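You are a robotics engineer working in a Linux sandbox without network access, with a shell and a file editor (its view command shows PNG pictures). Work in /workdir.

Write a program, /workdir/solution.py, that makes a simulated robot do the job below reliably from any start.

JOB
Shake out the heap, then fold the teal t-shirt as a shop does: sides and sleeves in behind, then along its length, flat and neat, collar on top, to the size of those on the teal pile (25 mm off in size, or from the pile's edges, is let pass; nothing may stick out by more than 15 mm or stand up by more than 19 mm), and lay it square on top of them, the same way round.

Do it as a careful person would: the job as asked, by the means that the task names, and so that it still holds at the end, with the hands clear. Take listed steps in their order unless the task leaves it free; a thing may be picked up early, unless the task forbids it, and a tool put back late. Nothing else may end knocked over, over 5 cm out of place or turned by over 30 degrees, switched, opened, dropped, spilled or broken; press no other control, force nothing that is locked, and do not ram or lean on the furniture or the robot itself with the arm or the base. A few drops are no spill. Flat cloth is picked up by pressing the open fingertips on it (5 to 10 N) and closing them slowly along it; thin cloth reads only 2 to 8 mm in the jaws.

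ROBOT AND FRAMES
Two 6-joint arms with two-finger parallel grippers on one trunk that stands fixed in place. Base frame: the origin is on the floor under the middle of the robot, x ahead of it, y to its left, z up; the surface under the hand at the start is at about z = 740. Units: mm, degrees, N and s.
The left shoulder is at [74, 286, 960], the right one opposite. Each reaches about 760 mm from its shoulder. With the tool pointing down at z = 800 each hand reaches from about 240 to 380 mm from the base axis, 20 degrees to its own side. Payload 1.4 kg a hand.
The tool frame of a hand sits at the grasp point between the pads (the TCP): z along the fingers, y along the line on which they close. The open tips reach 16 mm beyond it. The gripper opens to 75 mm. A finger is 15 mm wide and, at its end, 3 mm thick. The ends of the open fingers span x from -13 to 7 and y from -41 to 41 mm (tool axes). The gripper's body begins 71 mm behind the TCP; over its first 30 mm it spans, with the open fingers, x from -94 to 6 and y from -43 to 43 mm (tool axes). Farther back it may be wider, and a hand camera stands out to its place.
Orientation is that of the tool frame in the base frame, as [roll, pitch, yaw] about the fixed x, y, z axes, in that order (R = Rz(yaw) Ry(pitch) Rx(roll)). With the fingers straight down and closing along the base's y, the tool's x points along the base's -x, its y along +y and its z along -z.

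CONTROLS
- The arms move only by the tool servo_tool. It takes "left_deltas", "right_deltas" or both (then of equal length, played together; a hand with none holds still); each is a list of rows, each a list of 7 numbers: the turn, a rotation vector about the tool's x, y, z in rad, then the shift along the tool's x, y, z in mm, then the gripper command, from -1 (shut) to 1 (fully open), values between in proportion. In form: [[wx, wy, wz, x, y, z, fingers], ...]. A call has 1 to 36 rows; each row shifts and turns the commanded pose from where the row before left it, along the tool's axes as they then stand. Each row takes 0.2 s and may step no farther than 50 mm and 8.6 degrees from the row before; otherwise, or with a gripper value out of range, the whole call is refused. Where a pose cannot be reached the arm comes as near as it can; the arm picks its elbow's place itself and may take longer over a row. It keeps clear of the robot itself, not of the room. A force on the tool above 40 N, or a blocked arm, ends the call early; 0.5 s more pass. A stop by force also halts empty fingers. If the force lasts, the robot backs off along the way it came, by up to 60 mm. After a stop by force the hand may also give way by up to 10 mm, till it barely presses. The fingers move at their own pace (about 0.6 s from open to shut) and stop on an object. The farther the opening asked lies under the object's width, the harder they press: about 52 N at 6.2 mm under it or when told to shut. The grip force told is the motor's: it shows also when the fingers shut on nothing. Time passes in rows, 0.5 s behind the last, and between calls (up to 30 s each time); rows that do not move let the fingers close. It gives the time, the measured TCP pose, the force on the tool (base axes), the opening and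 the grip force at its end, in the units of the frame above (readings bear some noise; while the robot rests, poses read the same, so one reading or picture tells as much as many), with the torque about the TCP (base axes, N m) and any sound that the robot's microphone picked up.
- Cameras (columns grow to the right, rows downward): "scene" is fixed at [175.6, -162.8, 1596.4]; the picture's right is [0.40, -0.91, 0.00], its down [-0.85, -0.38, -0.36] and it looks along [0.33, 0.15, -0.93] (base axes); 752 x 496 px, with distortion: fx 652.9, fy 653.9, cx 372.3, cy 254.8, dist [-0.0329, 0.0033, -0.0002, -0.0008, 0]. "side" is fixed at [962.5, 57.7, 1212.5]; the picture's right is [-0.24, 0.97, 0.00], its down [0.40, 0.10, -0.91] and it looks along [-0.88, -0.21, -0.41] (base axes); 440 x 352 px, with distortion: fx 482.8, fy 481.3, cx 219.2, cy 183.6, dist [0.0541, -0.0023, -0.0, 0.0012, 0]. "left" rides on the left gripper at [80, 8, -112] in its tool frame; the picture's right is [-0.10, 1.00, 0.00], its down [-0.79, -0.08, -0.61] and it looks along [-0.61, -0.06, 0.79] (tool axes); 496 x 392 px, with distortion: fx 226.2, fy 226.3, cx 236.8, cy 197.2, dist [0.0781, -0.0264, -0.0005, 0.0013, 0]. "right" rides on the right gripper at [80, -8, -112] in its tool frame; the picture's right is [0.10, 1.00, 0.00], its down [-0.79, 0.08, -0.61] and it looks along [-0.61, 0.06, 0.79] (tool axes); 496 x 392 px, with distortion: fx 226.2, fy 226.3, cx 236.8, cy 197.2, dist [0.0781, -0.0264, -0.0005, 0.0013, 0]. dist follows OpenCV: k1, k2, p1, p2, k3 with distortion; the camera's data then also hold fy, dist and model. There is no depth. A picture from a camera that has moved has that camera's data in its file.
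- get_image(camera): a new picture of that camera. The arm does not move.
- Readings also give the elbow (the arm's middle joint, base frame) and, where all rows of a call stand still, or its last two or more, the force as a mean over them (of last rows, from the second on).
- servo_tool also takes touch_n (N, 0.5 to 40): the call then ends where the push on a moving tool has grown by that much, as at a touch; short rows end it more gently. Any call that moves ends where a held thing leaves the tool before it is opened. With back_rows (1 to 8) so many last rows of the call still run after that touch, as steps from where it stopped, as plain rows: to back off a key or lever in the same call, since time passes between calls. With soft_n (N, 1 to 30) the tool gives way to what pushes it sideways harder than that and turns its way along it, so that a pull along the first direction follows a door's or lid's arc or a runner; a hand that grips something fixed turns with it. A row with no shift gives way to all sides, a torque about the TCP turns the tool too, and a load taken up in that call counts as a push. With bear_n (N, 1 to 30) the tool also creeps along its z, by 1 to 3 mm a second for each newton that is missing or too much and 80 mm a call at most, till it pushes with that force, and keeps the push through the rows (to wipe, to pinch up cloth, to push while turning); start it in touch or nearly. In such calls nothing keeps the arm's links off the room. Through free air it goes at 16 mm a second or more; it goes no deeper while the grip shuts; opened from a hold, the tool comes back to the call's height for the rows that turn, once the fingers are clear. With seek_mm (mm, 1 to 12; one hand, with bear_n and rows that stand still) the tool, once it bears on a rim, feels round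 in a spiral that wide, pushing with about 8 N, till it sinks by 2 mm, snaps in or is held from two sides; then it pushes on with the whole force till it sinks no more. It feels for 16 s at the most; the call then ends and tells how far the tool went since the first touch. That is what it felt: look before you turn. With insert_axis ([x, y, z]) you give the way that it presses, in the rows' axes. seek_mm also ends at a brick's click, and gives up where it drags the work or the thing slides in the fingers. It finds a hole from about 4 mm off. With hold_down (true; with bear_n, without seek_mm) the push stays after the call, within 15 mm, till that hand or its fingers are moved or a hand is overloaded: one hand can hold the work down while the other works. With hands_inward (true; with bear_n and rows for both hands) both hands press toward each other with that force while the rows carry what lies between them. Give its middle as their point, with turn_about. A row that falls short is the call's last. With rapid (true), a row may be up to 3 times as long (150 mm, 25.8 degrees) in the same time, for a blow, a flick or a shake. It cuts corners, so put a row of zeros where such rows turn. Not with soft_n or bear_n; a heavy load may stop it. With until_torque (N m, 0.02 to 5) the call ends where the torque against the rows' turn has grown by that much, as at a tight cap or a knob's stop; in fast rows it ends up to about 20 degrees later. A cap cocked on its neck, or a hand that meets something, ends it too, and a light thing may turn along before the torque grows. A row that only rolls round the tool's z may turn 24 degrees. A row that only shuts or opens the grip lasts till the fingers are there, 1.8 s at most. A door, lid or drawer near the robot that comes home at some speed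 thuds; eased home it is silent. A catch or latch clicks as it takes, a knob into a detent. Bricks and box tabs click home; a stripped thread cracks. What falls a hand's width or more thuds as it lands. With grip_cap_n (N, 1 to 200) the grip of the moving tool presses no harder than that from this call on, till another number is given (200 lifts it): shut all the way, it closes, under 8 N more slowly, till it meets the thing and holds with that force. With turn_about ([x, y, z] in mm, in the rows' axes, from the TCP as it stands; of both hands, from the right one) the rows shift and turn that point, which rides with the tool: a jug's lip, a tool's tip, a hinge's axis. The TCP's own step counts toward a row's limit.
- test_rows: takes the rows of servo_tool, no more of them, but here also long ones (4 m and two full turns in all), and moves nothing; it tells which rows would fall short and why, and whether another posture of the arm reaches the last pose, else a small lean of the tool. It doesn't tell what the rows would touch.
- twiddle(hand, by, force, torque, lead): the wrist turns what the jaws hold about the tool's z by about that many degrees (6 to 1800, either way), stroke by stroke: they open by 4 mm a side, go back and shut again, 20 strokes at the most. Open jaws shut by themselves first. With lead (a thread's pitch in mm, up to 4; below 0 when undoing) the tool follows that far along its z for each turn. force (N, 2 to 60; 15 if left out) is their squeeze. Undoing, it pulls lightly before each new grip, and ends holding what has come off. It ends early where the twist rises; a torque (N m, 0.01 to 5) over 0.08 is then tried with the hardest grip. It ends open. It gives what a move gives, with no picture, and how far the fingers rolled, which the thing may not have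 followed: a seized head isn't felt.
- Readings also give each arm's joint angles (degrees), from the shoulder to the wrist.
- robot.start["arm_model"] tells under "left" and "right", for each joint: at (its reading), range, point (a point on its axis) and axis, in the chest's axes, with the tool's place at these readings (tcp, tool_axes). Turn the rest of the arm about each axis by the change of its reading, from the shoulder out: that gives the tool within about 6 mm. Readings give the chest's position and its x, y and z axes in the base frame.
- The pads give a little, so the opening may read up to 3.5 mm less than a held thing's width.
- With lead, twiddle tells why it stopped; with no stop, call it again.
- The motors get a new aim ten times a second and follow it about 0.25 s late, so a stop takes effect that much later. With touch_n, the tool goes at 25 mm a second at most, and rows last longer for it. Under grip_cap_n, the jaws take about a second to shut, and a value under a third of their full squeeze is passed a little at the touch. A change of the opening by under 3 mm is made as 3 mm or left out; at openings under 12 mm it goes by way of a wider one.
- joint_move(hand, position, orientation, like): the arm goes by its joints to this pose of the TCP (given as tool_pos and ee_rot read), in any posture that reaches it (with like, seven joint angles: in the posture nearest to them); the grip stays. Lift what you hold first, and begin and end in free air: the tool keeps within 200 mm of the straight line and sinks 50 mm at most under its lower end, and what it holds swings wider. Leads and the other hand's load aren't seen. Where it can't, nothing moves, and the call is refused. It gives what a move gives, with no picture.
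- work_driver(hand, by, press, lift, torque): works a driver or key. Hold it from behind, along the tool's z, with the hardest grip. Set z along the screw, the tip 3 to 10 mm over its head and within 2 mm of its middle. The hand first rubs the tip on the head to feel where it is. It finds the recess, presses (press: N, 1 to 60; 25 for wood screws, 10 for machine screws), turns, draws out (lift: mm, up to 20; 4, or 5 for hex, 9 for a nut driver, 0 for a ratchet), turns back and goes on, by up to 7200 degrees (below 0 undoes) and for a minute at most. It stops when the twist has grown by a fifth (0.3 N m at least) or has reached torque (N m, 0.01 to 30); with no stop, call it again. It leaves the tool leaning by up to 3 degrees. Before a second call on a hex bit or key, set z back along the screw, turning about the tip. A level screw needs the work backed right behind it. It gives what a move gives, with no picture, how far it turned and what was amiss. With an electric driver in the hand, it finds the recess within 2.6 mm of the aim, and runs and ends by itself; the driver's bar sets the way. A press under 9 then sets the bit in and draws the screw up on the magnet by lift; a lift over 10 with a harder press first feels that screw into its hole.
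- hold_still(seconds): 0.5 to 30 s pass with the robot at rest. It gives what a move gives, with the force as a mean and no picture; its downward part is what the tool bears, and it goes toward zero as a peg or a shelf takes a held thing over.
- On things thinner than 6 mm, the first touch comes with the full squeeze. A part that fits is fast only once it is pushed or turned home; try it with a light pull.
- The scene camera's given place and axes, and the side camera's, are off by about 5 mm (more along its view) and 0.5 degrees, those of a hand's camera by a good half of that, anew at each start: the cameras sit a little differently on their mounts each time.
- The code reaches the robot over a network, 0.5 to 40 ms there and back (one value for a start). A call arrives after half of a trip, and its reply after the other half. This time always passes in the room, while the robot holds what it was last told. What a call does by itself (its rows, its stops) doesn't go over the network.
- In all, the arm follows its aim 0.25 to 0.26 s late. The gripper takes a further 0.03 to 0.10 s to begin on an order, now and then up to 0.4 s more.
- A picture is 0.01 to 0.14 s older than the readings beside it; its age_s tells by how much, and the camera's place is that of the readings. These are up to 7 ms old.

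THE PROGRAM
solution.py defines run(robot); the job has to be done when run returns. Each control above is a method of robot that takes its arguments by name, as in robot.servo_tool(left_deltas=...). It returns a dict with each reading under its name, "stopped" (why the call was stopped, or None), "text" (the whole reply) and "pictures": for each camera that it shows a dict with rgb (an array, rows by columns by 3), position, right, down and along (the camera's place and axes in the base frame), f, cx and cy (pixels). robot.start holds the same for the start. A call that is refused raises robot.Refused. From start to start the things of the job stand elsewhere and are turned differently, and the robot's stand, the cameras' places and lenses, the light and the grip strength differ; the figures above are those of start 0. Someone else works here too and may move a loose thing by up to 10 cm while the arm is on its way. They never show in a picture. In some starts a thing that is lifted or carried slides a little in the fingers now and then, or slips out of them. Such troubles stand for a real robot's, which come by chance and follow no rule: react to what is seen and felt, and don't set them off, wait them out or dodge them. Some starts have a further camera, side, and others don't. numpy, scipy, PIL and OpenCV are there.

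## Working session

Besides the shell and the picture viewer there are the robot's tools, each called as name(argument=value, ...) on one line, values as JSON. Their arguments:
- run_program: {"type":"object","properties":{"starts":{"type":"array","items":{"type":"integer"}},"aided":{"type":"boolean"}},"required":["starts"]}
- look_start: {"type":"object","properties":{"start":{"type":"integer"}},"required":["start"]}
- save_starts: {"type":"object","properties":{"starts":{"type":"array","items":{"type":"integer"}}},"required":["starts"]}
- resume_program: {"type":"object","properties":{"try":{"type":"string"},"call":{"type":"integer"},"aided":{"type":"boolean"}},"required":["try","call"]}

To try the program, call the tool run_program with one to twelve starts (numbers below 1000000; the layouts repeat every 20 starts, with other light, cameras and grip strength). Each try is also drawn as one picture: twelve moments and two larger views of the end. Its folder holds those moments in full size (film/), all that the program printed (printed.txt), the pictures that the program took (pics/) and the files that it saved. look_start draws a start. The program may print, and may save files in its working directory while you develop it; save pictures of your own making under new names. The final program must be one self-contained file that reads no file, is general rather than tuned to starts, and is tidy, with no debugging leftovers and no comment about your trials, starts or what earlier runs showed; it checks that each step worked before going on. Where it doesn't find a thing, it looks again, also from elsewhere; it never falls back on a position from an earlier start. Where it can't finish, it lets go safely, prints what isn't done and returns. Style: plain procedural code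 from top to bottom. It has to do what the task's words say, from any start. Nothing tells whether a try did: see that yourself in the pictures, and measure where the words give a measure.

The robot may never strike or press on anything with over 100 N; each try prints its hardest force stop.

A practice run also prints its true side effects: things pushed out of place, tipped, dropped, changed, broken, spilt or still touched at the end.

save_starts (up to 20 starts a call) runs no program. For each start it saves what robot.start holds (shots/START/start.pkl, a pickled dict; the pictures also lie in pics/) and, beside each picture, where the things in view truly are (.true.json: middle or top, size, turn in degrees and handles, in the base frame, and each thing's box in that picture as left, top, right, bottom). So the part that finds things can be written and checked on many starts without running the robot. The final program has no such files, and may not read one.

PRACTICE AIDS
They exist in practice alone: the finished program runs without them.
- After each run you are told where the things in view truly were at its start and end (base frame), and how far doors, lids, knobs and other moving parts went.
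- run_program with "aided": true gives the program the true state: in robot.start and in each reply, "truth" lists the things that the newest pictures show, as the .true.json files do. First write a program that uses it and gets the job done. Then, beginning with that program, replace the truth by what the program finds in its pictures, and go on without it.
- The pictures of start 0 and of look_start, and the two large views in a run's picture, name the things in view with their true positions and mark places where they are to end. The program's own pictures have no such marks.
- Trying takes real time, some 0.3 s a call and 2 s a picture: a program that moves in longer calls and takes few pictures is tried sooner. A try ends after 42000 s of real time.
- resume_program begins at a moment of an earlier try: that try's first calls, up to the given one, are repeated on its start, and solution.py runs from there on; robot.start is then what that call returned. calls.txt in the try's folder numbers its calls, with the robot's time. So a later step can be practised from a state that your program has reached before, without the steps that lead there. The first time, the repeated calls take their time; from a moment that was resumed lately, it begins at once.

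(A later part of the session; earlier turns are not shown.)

```bash
cd /workdir && cat w/parts/c_hands.py
```

```text
from b_see import *
# ---------------------------------------------------------------- working with the fingertips

FINGER = 14.0   # from the grasp point to where cloth is held, along the fingers
SLANT = 0.55   # how far off square the board can be pushed
# The hand's camera, body and wrist: where they are on the tool, how far the robot's beam keeps them off, and their girth.
BULKY_PARTS = (((80, 0, -112), (201, 490, 892), 30), ((-44, 0, -100), (252, 540, 1060), 55), ((-44, 0, -166), (0, 0, 0), 55))
SWIVELS, TILTS = np.meshgrid(np.arange(-90, 91, 5.0), np.arange(-51, 124, 3.0), indexing="ij")


def tip_of(hand, read=False):
    """Where the fingertips are told to be, or where they are read to be, corrected."""
    axes = Rotation.from_euler("xyz", readings[hand + "_ee_rot"], degrees=True).as_matrix()
    position, axes = true_pose(hand, joints_for(hand, *((measured(hand), axes) if read else aim[hand][:2])))
    return position + FINGER * axes[:, 2]


def stance(hand):
    """Heading and tilt of the tool, as it is told to be."""
    axes = true_pose(hand, joints_for(hand, *aim[hand][:2]))[1]
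    heading = wrap(bearing(axes[:, :2] @ unit(90 + rolls[hand] * SIDE[hand])) - 90)
    return heading, np.degrees(np.arctan2(axes[:2, 2] @ unit(heading), -axes[2, 2]))


def clear_of_shelf(place, girth):
    """Furniture may stand a hand's width beyond the table's left end."""
    return local(place, world["table"])[..., 1] < TABLE_SIZE[1] / 2 + 60 - girth


def options(hand, tip, heading, firmness=1.0, lean=0, roll=0, finger=FINGER):
    """Joint angles and awkwardness of every stance that puts the fingertips here; inf where none does."""
    axes = tool_axes(heading + SWIVELS, TILTS, -roll * SIDE[hand])
    joints = true_joints(hand, tip - finger * axes[..., 2], axes)
    room = np.minimum(joints - JOINT_LOW, JOINT_HIGH - joints)
    clear = room.min(-1) > 0
    for corner, gap in (((100, 0, -112), 22), ((-94, 0, -71), 18), ((0, 50, -75), -8), ((0, -50, -75), -8)):
        place = at_height(tip, max(tip[2], TABLE_Z + 6)) + axes @ np.subtract(corner, (0, 0, finger))
        clear &= place[..., 2] > gap + np.where(inside(place[..., :2], world["pile"], PILE_SIZE, -12), PILE_Z, TABLE_Z)
    tool, axes = pose_for(hand, joints)
    clear &= reach(hand, (tool - axes @ (44.4, 0, 166.2))[..., :2]) > 80   # the wrist keeps off the turntable's axis
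    elbow = shoulder(hand)[:2] + np.moveaxis((20 + 324 * unit(joints[..., 1])[1]) * unit(joints[..., 0]), 0, -1)
    clear &= clear_of_shelf(elbow, 50)
    for part, keep_out, girth in BULKY_PARTS:
        place = tool + axes @ part
        clear &= (np.abs(place) > keep_out).any(-1) & clear_of_shelf(place[..., :2], girth)
        clear &= np.linalg.norm(place - shoulder(hand), axis=-1) > 76 + girth
    cost = firmness * (SWIVELS / 20) ** 2 + ((TILTS - lean) / (12 if lean else 50)) ** 2
    cost += (np.maximum(0, 10 - room) ** 2).sum(-1) / 60
    return joints, np.where(clear, cost, np.inf)


def awkwardness(hand, tip, heading=0.0, firmness=1.0, lean=0, roll=0):
    return options(hand, tip, heading, firmness, lean, roll)[1].min()


def postures(hand, tips, turns, firmness, start=None):
    """The smoothest and least awkward joint angles along a path of the fingertips; a turn is heading, lean and roll."""
    def change(swivel, tilt):
        return ((SWIVELS - swivel) / 5) ** 2 + ((TILTS - tilt) / 6) ** 2

    totals, choices = [], []
    total = np.zeros(SWIVELS.shape) if start is None else change(start[0] - turns[0][0], start[1])
    steps = -np.add.outer(np.arange(-3, 4) ** 2, (np.arange(-6, 7) / 2) ** 2)
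    for tip, (heading, lean, roll) in zip(tips, turns):
        joints, cost = options(hand, tip, heading, firmness, lean, roll)
        total = ndimage.grey_erosion(total, structure=steps, mode="nearest") + cost
        if not np.isfinite(total.min()):
            raise Trouble(f"the {hand} hand cannot reach {np.round(tip)}")
        totals.append(total)
        choices.append(joints)
    path, onward = [], 0
    for total, joints in zip(totals[::-1], choices[::-1]):
        best = np.unravel_index((total + onward).argmin(), total.shape)
        onward = change(SWIVELS[best], TILTS[best])
        path.append(joints[best])
    return path[::-1]


def carry(paths, headings=None, pace=45, firmness=1.0, lean=0, rolled=()):
    """Moves the fingertips together along lines of points, turning evenly to the given headings and rolls."""
    rolled = rolls | dict(zip(HANDS, rolled))
    corners = {hand: np.array([tip_of(hand), *path], float) for hand, path in paths.items()}
    legs = np.max([np.linalg.norm(np.diff(points, axis=0), axis=1) for points in corners.values()], axis=0)
    turn = max(abs(heading - stance(hand)[0]) for hand, heading in headings.items()) if headings else 0
    counts = np.ceil(np.maximum(legs / pace, turn / 8 * legs / (legs.sum() + 1e-6))).clip(1).astype(int)
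    routes = {}
    for hand, points in corners.items():
        tips = np.vstack([np.linspace(a, b, count + 1)[1:] for a, b, count in zip(points, points[1:], counts)])
        heading, tilt = stance(hand)
        turns = np.linspace((heading, tilt if lean else 0, rolls[hand]),
                            (headings[hand] if headings else heading, lean, rolled[hand]), len(tips) + 1)
        routes[hand] = postures(hand, tips, turns[1:], firmness, (heading, tilt))
    rolls.update(rolled)
    sweep(routes, 140)


def shift(moves, grip=None, rows=1):
    """Small moves of the hands that leave their turn as it is."""
    play({hand: [(aim[hand][0] + np.array(move) * k / rows, aim[hand][1]) for k in range(1, rows + 1)]
          for hand, move in moves.items()}, grip)


def ease_off(hands):
    """Takes the push off hands that press on the table, so that they do not spring aside when they rise."""
    shift({hand: measured(hand) - aim[hand][0] for hand in hands}, rows=2)


def retire(hands):
    """Takes empty hands up and back to where they rest."""
    go_to_rest(hands, {hand: joints_for(hand, *aim[hand][:2]) - (0, 25 * (aim[hand][0][2] < 1000), 0, 0, 0, 0) for hand in hands})


def peek(hand, spot, offsets=(-90, 90)):
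    """Pictures of the table before and behind a spot, by the camera of an empty hand."""
    pictures = []
    for offset in offsets:
        joints, cost = options(hand, at_height(np.add(spot, (offset, 0)), TABLE_Z), 0, 3, finger=320)
        sweep({hand: [joints[np.unravel_index(cost.argmin(), cost.shape)]]}, grip=-1, rest=1)
        pictures.append(take_picture(hand))
    return pictures


def hover(spots, headings, grip, firmness, lean=0, roll=0, height=18):
    """Brings open hands from above to just over their spots."""
    routes = {}
    for hand, spot in spots.items():
        tips = [at_height(spot, TABLE_Z + height + above) for above in (112, 52, 0)]
        routes[hand] = postures(hand, tips, [(headings[hand], lean, roll)] * 3, firmness)
        rolls[hand] = roll
    sweep({hand: route[:2] for hand, route in routes.items()}, grip=grip)
    sweep({hand: route[2:] for hand, route in routes.items()}, pace=30)


def give(hand, spot):
    """How far the soft arm gives way, outward and upward, for each newton that it presses on the table."""
    return at_height(0.55 * unit(bearing(spot - shoulder(hand)[:2])), 1) * reach(hand, spot) ** 2 / 100000


def press(spots, level, force=8):
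    """Lowers the fingertips onto their spots till they bear on a top at this level with about this force."""
    unloaded, paths = {}, {}
    for hand, spot in spots.items():
        unloaded[hand] = readings[hand + "_contact_force"][2]
        touch = aim[hand][0] + at_height(0.7 * (spot - tip_of(hand, read=True)[:2]).clip(-10, 10), level - 4 - tip_of(hand)[2])
        paths[hand] = [(place, aim[hand][1]) for place in ((aim[hand][0] + touch) / 2, touch,
                                                           *(touch - np.outer((0.3, 0.65), force * give(hand, spot))))]
    play(paths)
    excess = {hand: np.clip(readings[hand + "_contact_force"][2] - unloaded[hand] - force, -4, 6) for hand in spots}
    if max(map(abs, excess.values())) > 2:
        shift({hand: excess[hand] * give(hand, spot) for hand, spot in spots.items()})


def pinch(spots, headings, opening=0.4, firmness=1.0, lean=0, least=(1.0, 1.0, 1.0), deeper=(0, 0), level=TABLE_Z):
    """Presses the open fingertips on the cloth and shuts them across the heading.

    Each try has to leave at least so many mm in the jaws; the next one is wider, and deeper in the cloth."""
    hover(spots, headings, opening, firmness, lean, height=18 if level == TABLE_Z else level - TABLE_Z + 45)
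    for enough in least:
        try:
            press(spots, level)
        except Trouble:   # a hard first touch has stopped the hands
            press(spots, level)
        shift(dict.fromkeys(spots, (0, 0, 0)), grip=-1)
        holding.update(hand for hand in spots if readings[hand + "_grip_width"] > enough)
        spots = {hand: spot + deeper for hand, spot in spots.items() if hand not in holding}
        if not spots:
            return
        opening += 0.1
        shift(dict.fromkeys(spots, (0, 0, 0)), grip=opening)
        shift({hand: (0, 0, level + 35 - tip_of(hand)[2]) for hand in spots}, rows=3)
        shift({hand: at_height(spot - tip_of(hand)[:2], 0) for hand, spot in spots.items()})
    raise Trouble("the fingers did not pick up the cloth")


def let_go(hands):
    """Opens the hands and draws them up."""
    holding.difference_update(hands)
    shift({hand: (0, 0, 0) for hand in hands}, grip=0.1)
    carry({hand: [at_height(tip_of(hand), max(tip_of(hand)[2] + 30, TABLE_Z + 200))] for hand in hands}, pace=40, firmness=0.3)


def gap():
    return np.linalg.norm(tip_of("left", read=True) - tip_of("right", read=True))


def pull_taut():
    """Moves the hands apart till the cloth between them holds them back; gives its length."""
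    across = tip_of("left") - tip_of("right")
    across /= np.linalg.norm(across)
    while gap() < 860:
        strain = np.linalg.norm(tip_of("left") - tip_of("right")) - gap()
        if strain > 30:
            return gap()
        carry({hand: [tip_of(hand) + (50 - strain) / 2 * SIDE[hand] * across] for hand in HANDS}, firmness=0.3)
    raise Trouble("the hands do not hold the same cloth")


def shake(hands, stroke, times=2):
    carry({hand: [tip_of(hand) + np.array(stroke) * out for out in (1, 1, 0, 0) * times] for hand in hands},
          pace=140, firmness=0.3)


def slide(hand, spot, poses, heading, opening):
    """Slides cloth through poses under the fingertips; the spot and the heading are in its own frame."""
    hover({hand: placed(spot, poses[0])}, {hand: poses[0][2] + heading}, opening, 3, height=35)
    carry({hand: [at_height(placed(spot, poses[0]), TABLE_Z - 7)]}, pace=15, firmness=3)
    spot = local(tip_of(hand, read=True)[:2], poses[0])
    carry({hand: [at_height(placed(spot, pose), TABLE_Z - 7) for pose in poses[1:]]}, {hand: poses[-1][2] + heading}, 32, 3)
    shift({hand: at_height(placed(spot, poses[-1]) - tip_of(hand, read=True)[:2], 0)})
    ease_off([hand])
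    carry({hand: [tip_of(hand) + z * UP for z in (50, 180)]})
    retire([hand])


def moved(pose, step):
    """A pose shifted along its own axes."""
    return np.array([*placed(step, pose), pose[2]])


def pivoted(pose, pivot, turn):
    """A pose swung about one of its own points till it has this turn."""
    return moved(np.array([*placed(pivot, pose), turn]), np.negative(pivot))


def push_lines(board, goal):
    """Where a fingertip may start, meet the board's long edge and end, to push it to the goal and turn it on the way."""
    ahead, aside = local(goal[:2], board)
    if abs(aside) < 20 < abs(ahead):   # lengthwise it can only be moved in a zigzag
        ahead, aside = ahead / 2, np.copysign(ahead / 2 / SLANT, -200 - board[1])
    side, turn = np.sign(aside), np.clip(np.radians(goal[2] - board[2]) / abs(aside), -0.0022, 0.0022)
    way = np.array([np.clip(ahead / abs(aside) + side * turn * BOARD_SIZE[1] / 2, -SLANT, SLANT), side])
    contact = -way * (BOARD_SIZE[1] / 2 + 3) + (BOARD_SIZE[1] / 2 * turn * aside / np.expm1(abs(aside) / 215), 0)
    overhang = max(0, (-side * local(placed(PILE_SIDES, world["pile"]), board)[:, 1]).max() - BOARD_SIZE[1] / 2)
    for nearer in range(0, 201, 20):
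        yield side, *placed(contact - (nearer, 0) + np.outer([-16 - overhang, 0, min(abs(aside) + 16, 260 - nearer)], way), board)


def skim(hand, start, end, heading, lean):
    """Moves the fingertips along a line just over the table: lower they would jam on it, higher ride over the board."""
    length, way, pile = np.linalg.norm(end - start), unit(bearing(end - start)), world["pile"]
    z, height, unloaded = TABLE_Z - 3, np.inf, readings[hand + "_contact_force"][2]
    for gone in np.unique(np.minimum((0, 8, 18, 32, 55, 85, 120, 160, 205, 255, length), length)):
        world["pile"] = pile + at_height(way * max(gone - 16, 0), 0)
        carry({hand: [at_height(start + way * gone, z)]}, {hand: heading}, 15, 5, lean)
        before, height = height, tip_of(hand, read=True)[2]
        print("skim", gone, height, z, np.array(stance(hand)))
        if height > min(max(before + 4, TABLE_Z + 8.5), TABLE_Z + 22):
            raise Trouble("the fingertips have got onto the board")
        pressed = (readings[hand + "_contact_force"][2] - unloaded - 2) * give(hand, tip_of(hand)[:2])[2]
        z += np.clip(TABLE_Z + 4 - height, -6, 3) + np.clip(pressed, 0, 5)


def push_board(board, goal):
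    """One push with shut fingers; where it can, the hand leans away from the pile."""
    for side, start, contact, end in push_lines(board, goal):
        hand = "left" if start[1] + end[1] > -150 else "right"
        back = 8 * unit(bearing(start - end))
        points = (*np.linspace(start + back / 2, contact, 6), end)
        for heading, lean, roll, most in ((board[2] + 90 * side, 20, -90 * side * SIDE[hand], 3), (board[2], 0, 0, 8)):
            if all(awkwardness(hand, at_height(point, TABLE_Z - 3), heading, 5, lean, roll) < most for point in points):
                hover({hand: start}, {hand: heading}, -1, 5, lean, roll)
                with suppress(Trouble):   # the next push makes up for one that ends early
                    skim(hand, start, end, heading, lean)
                shift({hand: measured(hand) - aim[hand][0] + at_height(back, 8)}, rows=2)
                carry({hand: [at_height(tip_of(hand)[:2] - back, TABLE_Z + 190)]}, firmness=3, lean=lean)
                retire([hand])
                return
    raise Trouble("the board's edge is out of reach")


def move_board(goal, good=lambda pose: False):
    """Pushes the board towards a goal till it is seen in a good place."""
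    for _ in range(12):
        if good(world["board"]) or np.abs(local(goal[:2], world["board"])).max() <= 20:
            return
        print('board', world["board"], 'goal', goal)
        push_board(world["board"], goal)
        find_board(look())
    raise Trouble("the board would not slide to its place")
```

```bash
cd /workdir && cat w/parts/a_motion.py
```

```text
import re
from contextlib import suppress

import cv2
import numpy as np
from scipy import ndimage
from scipy.optimize import least_squares
from scipy.spatial.transform import Rotation

TABLE_Z = 740.0
HANDS = ("left", "right")
SIDE = {"left": 1.0, "right": -1.0}
UP = np.array([0.0, 0.0, 1.0])

# Joint ranges that are used (turntable, shoulder, elbow, wrist pitch, wrist yaw, roll).
JOINT_LOW = np.array([-100, -80, 27, -84, -80, -115.0])
JOINT_HIGH = np.array([100, 112, 160, 85, 80, 115.0])
REST = {"left": (-8, -10, 85, 75, 0, 0), "right": (0, -10, 85, 75, 0, 0)}

robot = None
aim = {}        # hand -> [position, rotation, grip], as last commanded
readings = {}   # the newest readings
rolls = dict.fromkeys(HANDS, 0.0)   # how far each hand is rolled about its fingers, camera inward
holding = set()   # the hands that hold cloth
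adrift = set()   # the hands whose commanded pose is only roughly known
# How things truly stand against their readings. For a hand: the six joints' offsets (degrees) and the
# arm's shift (mm); then, for every camera, its turn (degrees) and shift (mm) on its mount.
errors = {"left": np.zeros(15), "right": np.zeros(15), "scene": np.zeros(6)}


class Trouble(Exception):
    """A step did not work; the hands let go and the job is looked at anew."""


# ---------------------------------------------------------------- arm geometry

def unit(degrees):
    return np.array([np.cos(np.radians(degrees)), np.sin(np.radians(degrees))])


def bearing(v):
    return np.degrees(np.arctan2(v[1], v[0]))


def wrap(degrees):
    return (degrees + 180) % 360 - 180


def at_height(xy, z):
    return np.array([xy[0], xy[1], z], float)


def shoulder(hand):
    return np.array([60.0, 300.0 * SIDE[hand], 960.0])


def reach(hand, spot):
    return np.linalg.norm(spot - shoulder(hand)[:2], axis=-1)


def tool_axes(heading, tilt, roll=0):
    """Fingers down, swung up by tilt towards heading; but for a roll, the jaws close level and across it."""
    h, t = np.broadcast_arrays(np.radians(heading), np.radians(tilt))
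    z = np.stack([np.sin(t) * np.cos(h), np.sin(t) * np.sin(h), -np.cos(t)], -1)
    y = np.stack([-np.sin(h), np.cos(h), np.zeros(h.shape)], -1)
    return np.stack([np.cross(y, z), y, z], -1) @ Rotation.from_euler("z", roll, degrees=True).as_matrix()


def joints_for(hand, position, axes):
    """Joint angles for one pose, or for a stack of poses."""
    x, z = axes[..., 0], axes[..., 2]
    wrist = position - 166.2 * z - 44.4 * x - shoulder(hand)
    turn = np.arctan2(wrist[..., 1], wrist[..., 0])
    out = np.stack([np.cos(turn), np.sin(turn), np.zeros(turn.shape)], -1)
    yaw = np.arcsin(np.clip((z * np.cross(UP, out)).sum(-1), -1, 1))
    pitch = (np.arctan2((z * out).sum(-1), z[..., 2]) + np.pi / 2) % (2 * np.pi) - np.pi / 2
    r = np.hypot(wrist[..., 0], wrist[..., 1]) - 20 - 74 * np.sin(pitch)
    h = wrist[..., 2] - 74 * np.cos(pitch)
    bend = np.arccos(np.clip((r * r + h * h - 264 ** 2 - 252.3 ** 2) / (2 * 264 * 252.3), -1, 1))
    lift = np.arctan2(r, h) - np.arctan2(252.3 * np.sin(bend), 264 + 252.3 * np.cos(bend))
    elbow = bend + np.radians(13.76)
    x0 = np.cos(pitch)[..., None] * out - np.sin(pitch)[..., None] * UP
    roll = np.arctan2((x * np.cross(z, x0)).sum(-1), (x * x0).sum(-1))
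    return np.degrees(np.stack([turn, lift, elbow, pitch - lift - elbow, yaw, roll], -1))


def pose_for(hand, joints):
    """The pose for one set of joint angles, or for a stack of them."""
    turn, lift, elbow, wrist_pitch, yaw, roll = np.split(np.radians(joints), 6, -1)
    out = np.cos(turn) * (1, 0, 0) + np.sin(turn) * (0, 1, 0)
    pitch = lift + elbow + wrist_pitch
    upper, fore, last, x0 = (np.sin(a) * out + np.cos(a) * UP
                             for a in (lift, lift + elbow - np.radians(13.76), pitch, pitch + np.pi / 2))
    wrist = shoulder(hand) + 20 * out + 264 * upper + 252.3 * fore + 74 * last
    z = np.cos(yaw) * last + np.sin(yaw) * np.cross(UP, out)
    x = np.cos(roll) * x0 + np.sin(roll) * np.cross(z, x0)
    return wrist + 166.2 * z + 44.4 * x, np.stack([x, np.cross(z, x), z], -1)


def arm_shift(hand, error):
    """The arms are set up so that the joints' offsets do not move a hand that points down straight ahead."""
    ahead = np.array([0, 20, 108, 52, 0, 0.0])
    return error[6:9] + pose_for(hand, ahead)[0] - pose_for(hand, ahead + error[:6])[0]


def true_pose(hand, joints, error=None):
    error = errors[hand] if error is None else error
    position, axes = pose_for(hand, joints + error[:6])
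    return position + arm_shift(hand, error), axes


def true_joints(hand, position, axes):
    """The joint readings at which the tool truly has this pose."""
    return joints_for(hand, position - arm_shift(hand, errors[hand]), axes) - errors[hand][:6]


# ---------------------------------------------------------------- moving

def measured(hand):
    return np.array(readings[hand + "_tool_pos"], float)


def adopt_measured(hand, most=np.inf):
    """Takes the measured pose for the commanded one, which has strayed by so many mm at most."""
    stray = measured(hand) - aim[hand][0]
    aim[hand][0] = aim[hand][0] + stray * min(1, most / (np.linalg.norm(stray) + 1e-6))
    aim[hand][1] = Rotation.from_euler("xyz", readings[hand + "_ee_rot"], degrees=True).as_matrix()
    adrift.add(hand)


def play(poses, grip=None):
    """Runs the hands through their poses, one a row, and checks that they got there."""
    done = 0
    while done < len(next(iter(poses.values()))):
        deltas = {}
        for hand, path in poses.items():
            rows = []
            for position, axes in path[done:done + 36]:
                last_position, last_axes, last_grip = aim[hand]
                aim[hand] = [position, axes, last_grip if grip is None or hand in holding else grip]
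                rows.append([*Rotation.from_matrix(last_axes.T @ axes).as_rotvec(),
                             *(last_axes.T @ (position - last_position)), aim[hand][2]])
            deltas[hand + "_deltas"] = np.array(rows, float).tolist()
        steps = np.vstack(list(deltas.values()))
        rapid = bool(np.linalg.norm(steps[:, 3:6], axis=1).max() > 49
                     or np.linalg.norm(steps[:, :3], axis=1).max() > np.radians(8.4))
        reply = robot.servo_tool(rapid=rapid, **deltas)
        readings.update(reply)
        short = re.findall(r"(\w+) hand out of reach\D*(\d+).*?short by (\d+)", reply["text"])
        done += int(short[0][1]) if short else len(rows)   # a row that falls short is the call's last
        for hand, path in poses.items():
            aim[hand][:2] = path[done - 1]
        missed = max(np.linalg.norm(measured(hand) - aim[hand][0]) for hand in poses)
        for hand, _, distance in short:
            adopt_measured(hand, int(distance))
        if reply["stopped"] or missed > (40 if short else 100):
            for hand in poses:
                adopt_measured(hand)
            raise Trouble(reply["stopped"] or "an arm fell short of its aim")
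        for hand in sorted(holding):
            if readings[hand + "_grip_width"] < 0.5:
                holding.discard(hand)
                raise Trouble(f"the {hand} hand has lost the cloth")


def sweep(routes, pace=100, grip=None, rest=0):
    """Moves the hands together through lists of joint angles, at most pace mm a row."""
    current = {hand: joints_for(hand, *aim[hand][:2]) for hand in routes}
    poses = {hand: [] for hand in routes}
    for leg in zip(*routes.values()):
        goal = dict(zip(routes, np.array(leg, float)))
        count = 1
        for hand in routes:
            samples = [pose_for(hand, q) for q in np.linspace(current[hand], goal[hand], 7)]
            for (p0, r0), (p1, r1) in zip(samples, samples[1:]):
                turn = np.degrees(Rotation.from_matrix(r0.T @ r1).magnitude())
                count = max(count, int(np.ceil(6 * max(np.linalg.norm(p1 - p0) / pace, turn / 20))))
        for hand in routes:
            poses[hand] += [pose_for(hand, q) for q in np.linspace(current[hand], goal[hand], count + 1)[1:]]
        current = goal
    play({hand: path + path[-1:] * rest for hand, path in poses.items()}, grip)


def set_anew(hands):
    """Takes empty hands whose commanded pose has strayed to where they rest, on a way that the robot picks."""
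    for hand in sorted(adrift.intersection(hands)):
        position, axes = pose_for(hand, REST[hand])
        readings.update(robot.joint_move(hand=hand, position=position.tolist(),
                                         orientation=Rotation.from_matrix(axes).as_euler("xyz", degrees=True).tolist()))
        aim[hand][:2] = position, axes
        adrift.discard(hand)
        if readings["stopped"]:
            adopt_measured(hand)
            raise Trouble(readings["stopped"])


def go_to_rest(hands, via=None):
    """Takes empty hands to where they rest."""
    sweep({hand: [via[hand], REST[hand]] if via else [REST[hand]] for hand in hands})
    set_anew(hands)
```

```bash
cd /workdir && cat w/parts/b_see.py
```

```text
from a_motion import *
# ---------------------------------------------------------------- outlines on the table

TABLE_SIZE = (800.0, 1400.0)
BOARD_SIZE = (392.0, 322.0)
PILE_SIZE = (372.0, 286.0)
PILE_SIDES = np.array([(130, 143), (-180, 143), (-180, -143), (130, -143)], float)   # its straight edges
PILE_Z = TABLE_Z + 47
# Landmarks: their size, the layer of a picture that shows their edge, its height and its least step.
TABLE = {"table": (TABLE_SIZE, "light", TABLE_Z, 0.12)}
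BOARD = {"board": (BOARD_SIZE, "wood", TABLE_Z + 5, 0.35)}

# The map of the table top: cell size, and the place of every cell.
CELL = 2.5
MAP_ORIGIN = np.array([50.0, -1000.0])
MAP_XY = MAP_ORIGIN + CELL * np.moveaxis(np.mgrid[:440, :640], 0, -1)


def rectangle(length, width):
    return np.array([(-1, -1), (1, -1), (1, 1), (-1, 1), (-1, -1)]) * (length / 2, width / 2)


def turned(points, degrees):
    c, s = unit(degrees)
    return np.asarray(points, float) @ np.array([[c, s], [-s, c]])


def placed(points, pose):
    """From a thing's own frame to the base frame; pose is x, y and turn."""
    return turned(points, pose[2]) + pose[:2]


def local(points, pose):
    return turned(np.asarray(points, float) - pose[:2], -pose[2])


def inside(points, pose, size, margin=0):
    return (np.abs(local(points, pose)) < np.array(size) / 2 - margin).all(-1)


def beads(corners, spacing):
    """Points along a counter-clockwise line of corners, and their outward normals."""
    points, normals = [], []
    for a, b in zip(corners[:-1], corners[1:]):
        length = np.linalg.norm(b - a)
        count = max(1, round(length / spacing))
        points += [a + (b - a) * (k + 0.5) / count for k in range(count)]
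        normals += [turned((b - a) / length, -90)] * count
    return np.array(points), np.array(normals)


def on_map(field, points):
    cells = (np.asarray(points, float) - MAP_ORIGIN) / CELL
    return ndimage.map_coordinates(np.asarray(field, np.float32), np.moveaxis(cells, -1, 0).reshape(2, -1),
                                   order=1).reshape(cells.shape[:-1])


def slopes_of(field, band):
    """The field's gradient on a map of half the size, smoothed over band mm; nan counts as no slope."""
    slopes = np.gradient(cv2.GaussianBlur(np.asarray(field, np.float32), (5, 5), 1)[::2, ::2])
    return np.array([cv2.GaussianBlur(np.nan_to_num(slope), (0, 0), band / CELL / 2) for slope in slopes])


def best_poses(slopes, points, normals, turns):
    """For each turn, the place where a field falls off most across the outline; best first."""
    shape = (384, 480)
    spectra = np.fft.rfft2(slopes, shape)
    found = []
    for turn in turns:
        cells = np.round(turned(points, turn) / (2 * CELL)).astype(int) % shape
        kernel = np.zeros((2, *shape), np.float32)
        np.add.at(kernel, (slice(None), *cells.T), -turned(normals, turn).T)
        score = np.fft.irfft2((spectra * np.fft.rfft2(kernel).conj()).sum(0), shape)
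        score = score[:slopes.shape[1], :slopes.shape[2]]
        cell = np.unravel_index(score.argmax(), score.shape)
        found.append((score[cell], np.array([*(MAP_ORIGIN + 2 * CELL * np.array(cell)), turn])))
    return [pose for _, pose in sorted(found, key=lambda item: -item[0])]


def edge_offsets(value_at, points, normals, reach, least, most=np.inf):
    """How far along each normal the value falls most steeply, down to most under its peak; nan where it does not."""
    steps = np.arange(-reach - 4, reach + 4.01, 1.0)
    values = value_at(points[:, None] + normals[:, None] * steps[:, None])
    values = np.maximum(values, np.fmax.reduce(values, axis=1, keepdims=True) - most)
    falls = ndimage.gaussian_filter1d(values[:, :-8] - values[:, 8:], 1.5, axis=1)
    best = np.nan_to_num(falls).argmax(1)
    sure = (falls[np.arange(len(best)), best] > least) & (best > 0) & (best < falls.shape[1] - 1)
    return np.where(sure, steps[best + 4], np.nan)


def settle(field, points, normals, pose, reaches=(25, 12, 8)):
    """Draws an outline onto the field's edge; gives the pose and what is left at each point."""
    def offsets(reach):
        return edge_offsets(lambda p: on_map(field, p), placed(points, pose), turned(normals, pose[2]), reach, 0.3)

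    pose = np.array(pose, float)
    for reach in reaches:
        off = offsets(reach)
        sure = np.isfinite(off)
        if sure.sum() < 5:
            break
        across = turned(normals[sure], pose[2])
        goal = placed(points[sure], pose) + across * off[sure, None]
        pose = pose + least_squares(
            lambda step: np.r_[((placed(points[sure], pose + step) - goal) * across).sum(1), 0.05 * step],
            np.zeros(3), loss="cauchy", f_scale=reach / 3).x
    return pose, offsets(30)


# ---------------------------------------------------------------- seeing

# Two postures of both arms; their four pictures cover the part of the table that is in reach.
VIEWS = ({"left": (2, 25, 79, 71, -43, -100), "right": (52, -2, 91, 74, -28, -106)},
         {"left": (-55, 3, 69, 79, 37, 110), "right": (-16, 24, 60, 82, -24, -110)})
# Lower views, like the stances of the work, that serve to calibrate the arms: left x, y, heading, tilt.
NEAR_VIEWS = ((300, 300, 0, 0), (600, 300, 0, 30), (300, 200, 60, 0), (350, 330, -70, 0))
# What the shut gripper hides of its own camera's picture, in focal lengths from the centre.
GRIPPER_SHADOW = np.array([(-0.08, -0.22), (0.08, -0.22), (0.38, 0.22), (0.44, 0.41), (0.86, 0.45),
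                           (0.86, 1.5), (-0.86, 1.5), (-0.86, 0.45), (-0.44, 0.41), (-0.38, 0.22)])
BEAM = (160.0, 440.0, 900.0)   # how far the robot's own beam reaches ahead, sideways and up

# How large each part of a camera's error is likely to be.
HAND_SPREAD = np.array([0.5, 0.5, 0.5, 3.5, 1.5, 3.5, 2.5, 2.5, 2.5, 0.3, 0.3, 0.3, 2, 2, 2.5])
SPREAD = {"left": HAND_SPREAD, "right": HAND_SPREAD, "scene": np.array([0.35, 0.35, 0.35, 3.5, 3.5, 3.5])}

world = dict.fromkeys(("table", "board", "pile"), np.zeros(3))   # the poses of things, as last seen


def prepare(picture, camera, joints=None):
    """Adds to a picture its brightness, tealness and woodness, and how far each pixel is from its rims."""
    rgb = picture["rgb"].astype(np.float32)
    clear = np.ones(rgb.shape[:2], np.uint8)
    if camera in HANDS:
        shadow = GRIPPER_SHADOW * picture["f"] + (picture["cx"], picture["cy"])
        cv2.fillPoly(clear, [shadow.round().astype(np.int32)], 0)
    bright, spread = rgb.mean(2), np.ptp(rgb, axis=2)
    plain = (clear > 0) & (spread < 0.35 * bright)
    white = np.median(rgb[plain & (bright >= np.percentile(bright[plain], 60))], axis=0)
    red, green, blue = np.moveaxis(cv2.GaussianBlur(rgb / white, (0, 0), 0.6), -1, 0)
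    light = np.log((red + green + blue) / 3 + 0.05)
    teal = np.clip((np.minimum(green, 1.15 * blue) - red) / (green + red + 0.08) / 0.27, 0, 1)
    return {**picture, "camera": camera, "joints": joints,
            "colour": np.dstack([red, green, blue]),
            "light": light, "teal": teal,
            "cloth": np.where((teal < 0.4) & (light < -1.1), np.float32("nan"), teal),
            "wood": np.clip((red - blue) / (red + blue + 0.15) / 0.27, 0, 1),
            "clear": cv2.distanceTransform(np.pad(clear, 1), cv2.DIST_L2, 3)[1:-1, 1:-1]}


def eye(picture, error=None):
    """True place and axes of the camera that took a picture."""
    camera = picture["camera"]
    error = errors[camera] if error is None else error
    place, axes = np.array(picture["position"]), np.array([picture["right"], picture["down"], picture["along"]]).T
    if camera in HANDS:
        read_tool, read_axes = pose_for(camera, picture["joints"])
        true_tool, true_axes = true_pose(camera, picture["joints"], error)
        turn = true_axes @ read_axes.T
        place, axes = true_tool + turn @ (place - read_tool), turn @ axes
    return place + axes @ error[-3:], axes @ cv2.Rodrigues(np.radians(error[-6:-3]))[0]


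def in_picture(picture, layer, points, z, error=None):
    """A layer of the picture at points of a level plane; nan where these are not in view."""
    place, axes = eye(picture, error)
    rays = (points - place[:2]) @ axes[:2] + (z - place[2]) * axes[2]
    x, y = np.moveaxis(np.clip(rays[..., :2] / np.maximum(rays[..., 2:], 1), -1.4, 1.4), -1, 0)
    k1, k2, p1, p2, k3 = picture["dist"]
    r2 = x * x + y * y
    scale = 1 + k1 * r2 + k2 * r2 ** 2 + k3 * r2 ** 3
    u = (picture["f"] * (x * scale + 2 * p1 * x * y + p2 * (r2 + 2 * x * x)) + picture["cx"]).astype(np.float32)
    v = (picture["fy"] * (y * scale + p1 * (r2 + 2 * y * y) + 2 * p2 * x * y) + picture["cy"]).astype(np.float32)
    passing = place[:2] + (points - place[:2]) * (place[2] - BEAM[2]) / (place[2] - z)
    hidden = (np.minimum(passing, points)[..., 0] < BEAM[0]) & (np.abs(passing[..., 1]) < BEAM[1])
    values = cv2.remap(picture[layer], u, v, cv2.INTER_LINEAR)
    values[hidden | (r2 > 1.95) | (cv2.remap(picture["clear"], u, v, cv2.INTER_LINEAR) < 2)] = np.nan
    return values


def chart(pictures, layer, z, past_pile=False):
    """Maps a layer at height z, each cell mostly from the picture that sees it best; nan where none does."""
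    total, weights = 0, 0
    for picture in pictures:
        place, _ = eye(picture)
        slant = np.linalg.norm(MAP_XY - place[:2], axis=-1) / (place[2] - z)
        margin = np.nan_to_num(in_picture(picture, "clear", MAP_XY, z))
        values = in_picture(picture, layer, MAP_XY, z)
        weight = np.minimum(margin / 15, 1) ** 2 / (0.4 + slant ** 2) ** 4
        if past_pile:
            for height in (z, PILE_Z):
                passing = place[:2] + (MAP_XY - place[:2]) * (place[2] - height) / (place[2] - z)
                weight *= ~inside(passing, world["board"], BOARD_SIZE, -5)
        weight = (weight[..., None] if values.ndim == 3 else weight) * np.isfinite(values)
        total, weights = total + weight * np.nan_to_num(values), weights + weight
    return (total / np.where(weights > 1e-8, weights, np.nan)).astype(np.float32)


def sightings(picture, landmarks, reach):
    """Rays to where a picture shows the landmarks' edges, with the points of the edges that they belong to."""
    place, axes = eye(picture)
    for name, (size, layer, z, least) in landmarks.items():
        points, normals = beads(rectangle(*size), 12)
        where, across = placed(points, world[name]), turned(normals, world[name][2])
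        most = 0.3 if name == "table" and reach > 15 else np.inf   # beyond the table there are stronger edges
        off = edge_offsets(lambda p: in_picture(picture, layer, p, z), where, across, reach, least, most)
        rays = np.c_[where + across * off[:, None], np.full(len(off), z)] - place
        pixel = np.maximum((rays ** 2).sum(1) / (place[2] - z) / 230, 1.2)
        shaded = (normals[:, 0] > 0.5) & (name == "table")   # the wall's shadow blurs the far edge
        sure = pixel < 9
        yield name, z, rays[sure] @ axes, points[sure], normals[sure], (pixel + 12 * shaded)[sure]


def align(pictures, landmarks, reaches, cameras=()):
    """Adjusts the landmarks' poses, and these cameras' errors, till all pictures agree on the landmarks' edges.

    Gives the number of sightings that then agree."""
    unknowns = {**{camera: errors[camera] for camera in cameras}, **{name: world[name] for name in landmarks}}
    state = np.concatenate(list(unknowns.values()))
    cuts = np.cumsum([len(value) for value in unknowns.values()])[:-1]
    prior = np.diag(np.concatenate([SPREAD[camera] ** -2 for camera in cameras] + [np.zeros(3 * len(landmarks))]))

    def misfit(values):
        trial, terms = dict(zip(unknowns, np.split(values, cuts))), []
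        for picture, edges in zip(pictures, seen):
            place, axes = eye(picture, trial.get(picture["camera"]))
            for name, z, rays, points, normals, pixel in edges:
                rays = rays @ axes.T
                hits = place[:2] + rays[:, :2] * (z - place[2]) / rays[:, 2:]
                terms.append(((local(hits, trial[name]) - points) * normals).sum(1) / pixel)
        return np.concatenate(terms)

    for reach in reaches:
        seen = [list(sightings(picture, landmarks, reach)) for picture in pictures]
        off = misfit(state)
        slopes = np.array([misfit(state + nudge) - off for nudge in 0.01 * np.eye(len(state))]).T / 0.01
        step = np.zeros(len(state))
        for tolerance in np.geomspace(reach / 3, max(0.5, reach / 12), 12):
            weighted = slopes.T * 0.3 / tolerance ** 2 / (1 + ((off + slopes @ step) / tolerance) ** 2)
            step = -np.linalg.solve(weighted @ slopes + prior + 1e-3 * np.eye(len(state)),
                                    weighted @ off + prior @ state)
        state = state + step
        for name, value in zip(unknowns, np.split(state, cuts)):
            (errors if name in errors else world)[name] = value
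    return np.sum(np.abs(misfit(state)) < 1)


def best_wrist(pictures, landmarks):
    """Tries all likely offsets of a wrist and gives those that show the landmarks' edges best."""
    trials = np.mgrid[-9:9.1:1, -4:4.1:1, -10:10.1:1.25].reshape(3, -1).T @ np.eye(3, len(HAND_SPREAD), 3)
    oddness = ((trials / HAND_SPREAD) ** 2).sum(1)
    trials, score = trials[oddness < 10], -oddness[oddness < 10] / 4
    for name, (size, layer, z, least) in landmarks.items():
        points, normals = beads(rectangle(*size), 25)
        where, across = placed(points, world[name]), turned(normals, world[name][2])
        line = where[:, None] + across[:, None] * np.array([-35, -12, 12])[:, None]
        for index, trial in enumerate(trials):
            for picture in pictures:
                deep, inside, outside = in_picture(picture, layer, line, z, trial).T
                score[index] += np.nansum(np.clip((inside - outside) / least, 0, 2) * (deep > outside))
    return trials[score.argmax()]


def calibrate(high, low, nudge):
    """Finds the table, the board, and how the arms and cameras truly stand; gives the share of the edges that agree."""
    errors.update({camera: 0 * error for camera, error in errors.items()})
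    slopes = sum(slopes_of(in_picture(picture, "light", MAP_XY, TABLE_Z), 20) for picture in high)
    world["table"] = best_poses(slopes, *beads(rectangle(*TABLE_SIZE), 20), range(-30, 31, 2))[0] + nudge
    align(high, TABLE, (80, 60, 40, 20), errors)
    slopes = sum(slopes_of(in_picture(picture, "teal", MAP_XY, PILE_Z), 15) for picture in high)
    world["board"] = best_poses(slopes, *beads(rectangle(*PILE_SIZE), 10), range(-44, 45, 2))[0]
    align(high, TABLE | BOARD, (35, 20), errors)
    for hand in HANDS:
        errors[hand] = best_wrist([picture for picture in high if picture["camera"] == hand], TABLE | BOARD)
    agreeing = align(high + low, TABLE | BOARD, (30, 25, 20, 12, 8, 6, 6), errors)
    return agreeing / sum(len(edge[2]) for picture in high + low for edge in sightings(picture, TABLE | BOARD, 30))


def find_board(pictures):
    """Finds the board, and the pile that lies loose on it: its top is what is teal in all pictures."""
    wood = np.where(inside(MAP_XY, world["table"], TABLE_SIZE, -40), chart(pictures, "wood", TABLE_Z + 5), np.nan)
    world["board"] = best_poses(slopes_of(wood, 5), *beads(rectangle(*BOARD_SIZE), 10), range(-44, 45, 2))[0]
    align(pictures, BOARD, (15, 8, 6))
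    top = np.fmin.reduce([in_picture(picture, "teal", MAP_XY, PILE_Z - 9) for picture in pictures])
    world["pile"], _ = settle(top, *beads(PILE_SIDES, 8), world["board"], (70, 40, 20, 10))


def take_picture(camera):
    joints = joints_for(camera, *aim[camera][:2]) if camera in HANDS else None
    return prepare(robot.get_image(camera=camera)["pictures"][camera], camera, joints)


def look(hands=HANDS):
    """Pictures of the table from above, by the cameras of these empty hands."""
    pictures = []
    for view in VIEWS:
        sweep({hand: [view[hand]] for hand in hands}, grip=-1, rest=1)
        pictures += [take_picture(hand) for hand in hands]
    go_to_rest(hands)
    return pictures


def find_bearings():
    """Looks from above and from nearby, and calibrates by what is seen."""
    high, low = [take_picture("scene")] + look(), []
    for x, y, heading, tilt in NEAR_VIEWS:
        sweep({hand: [joints_for(hand, np.array([x, y * SIDE[hand], 940.0]), tool_axes(heading * SIDE[hand], tilt))]
               for hand in HANDS}, rest=1)
        low += [take_picture(hand) for hand in HANDS]
    go_to_rest(HANDS)
    nudges = ((0, 0, 0), (35, 0, 0), (-35, 0, 0), (0, 35, 0), (0, -35, 0))
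    if not any(calibrate(high, low, nudge) > 0.83 for nudge in nudges):
        raise Trouble("the table and the pile are not seen clearly")
    find_board(high[1:])
```

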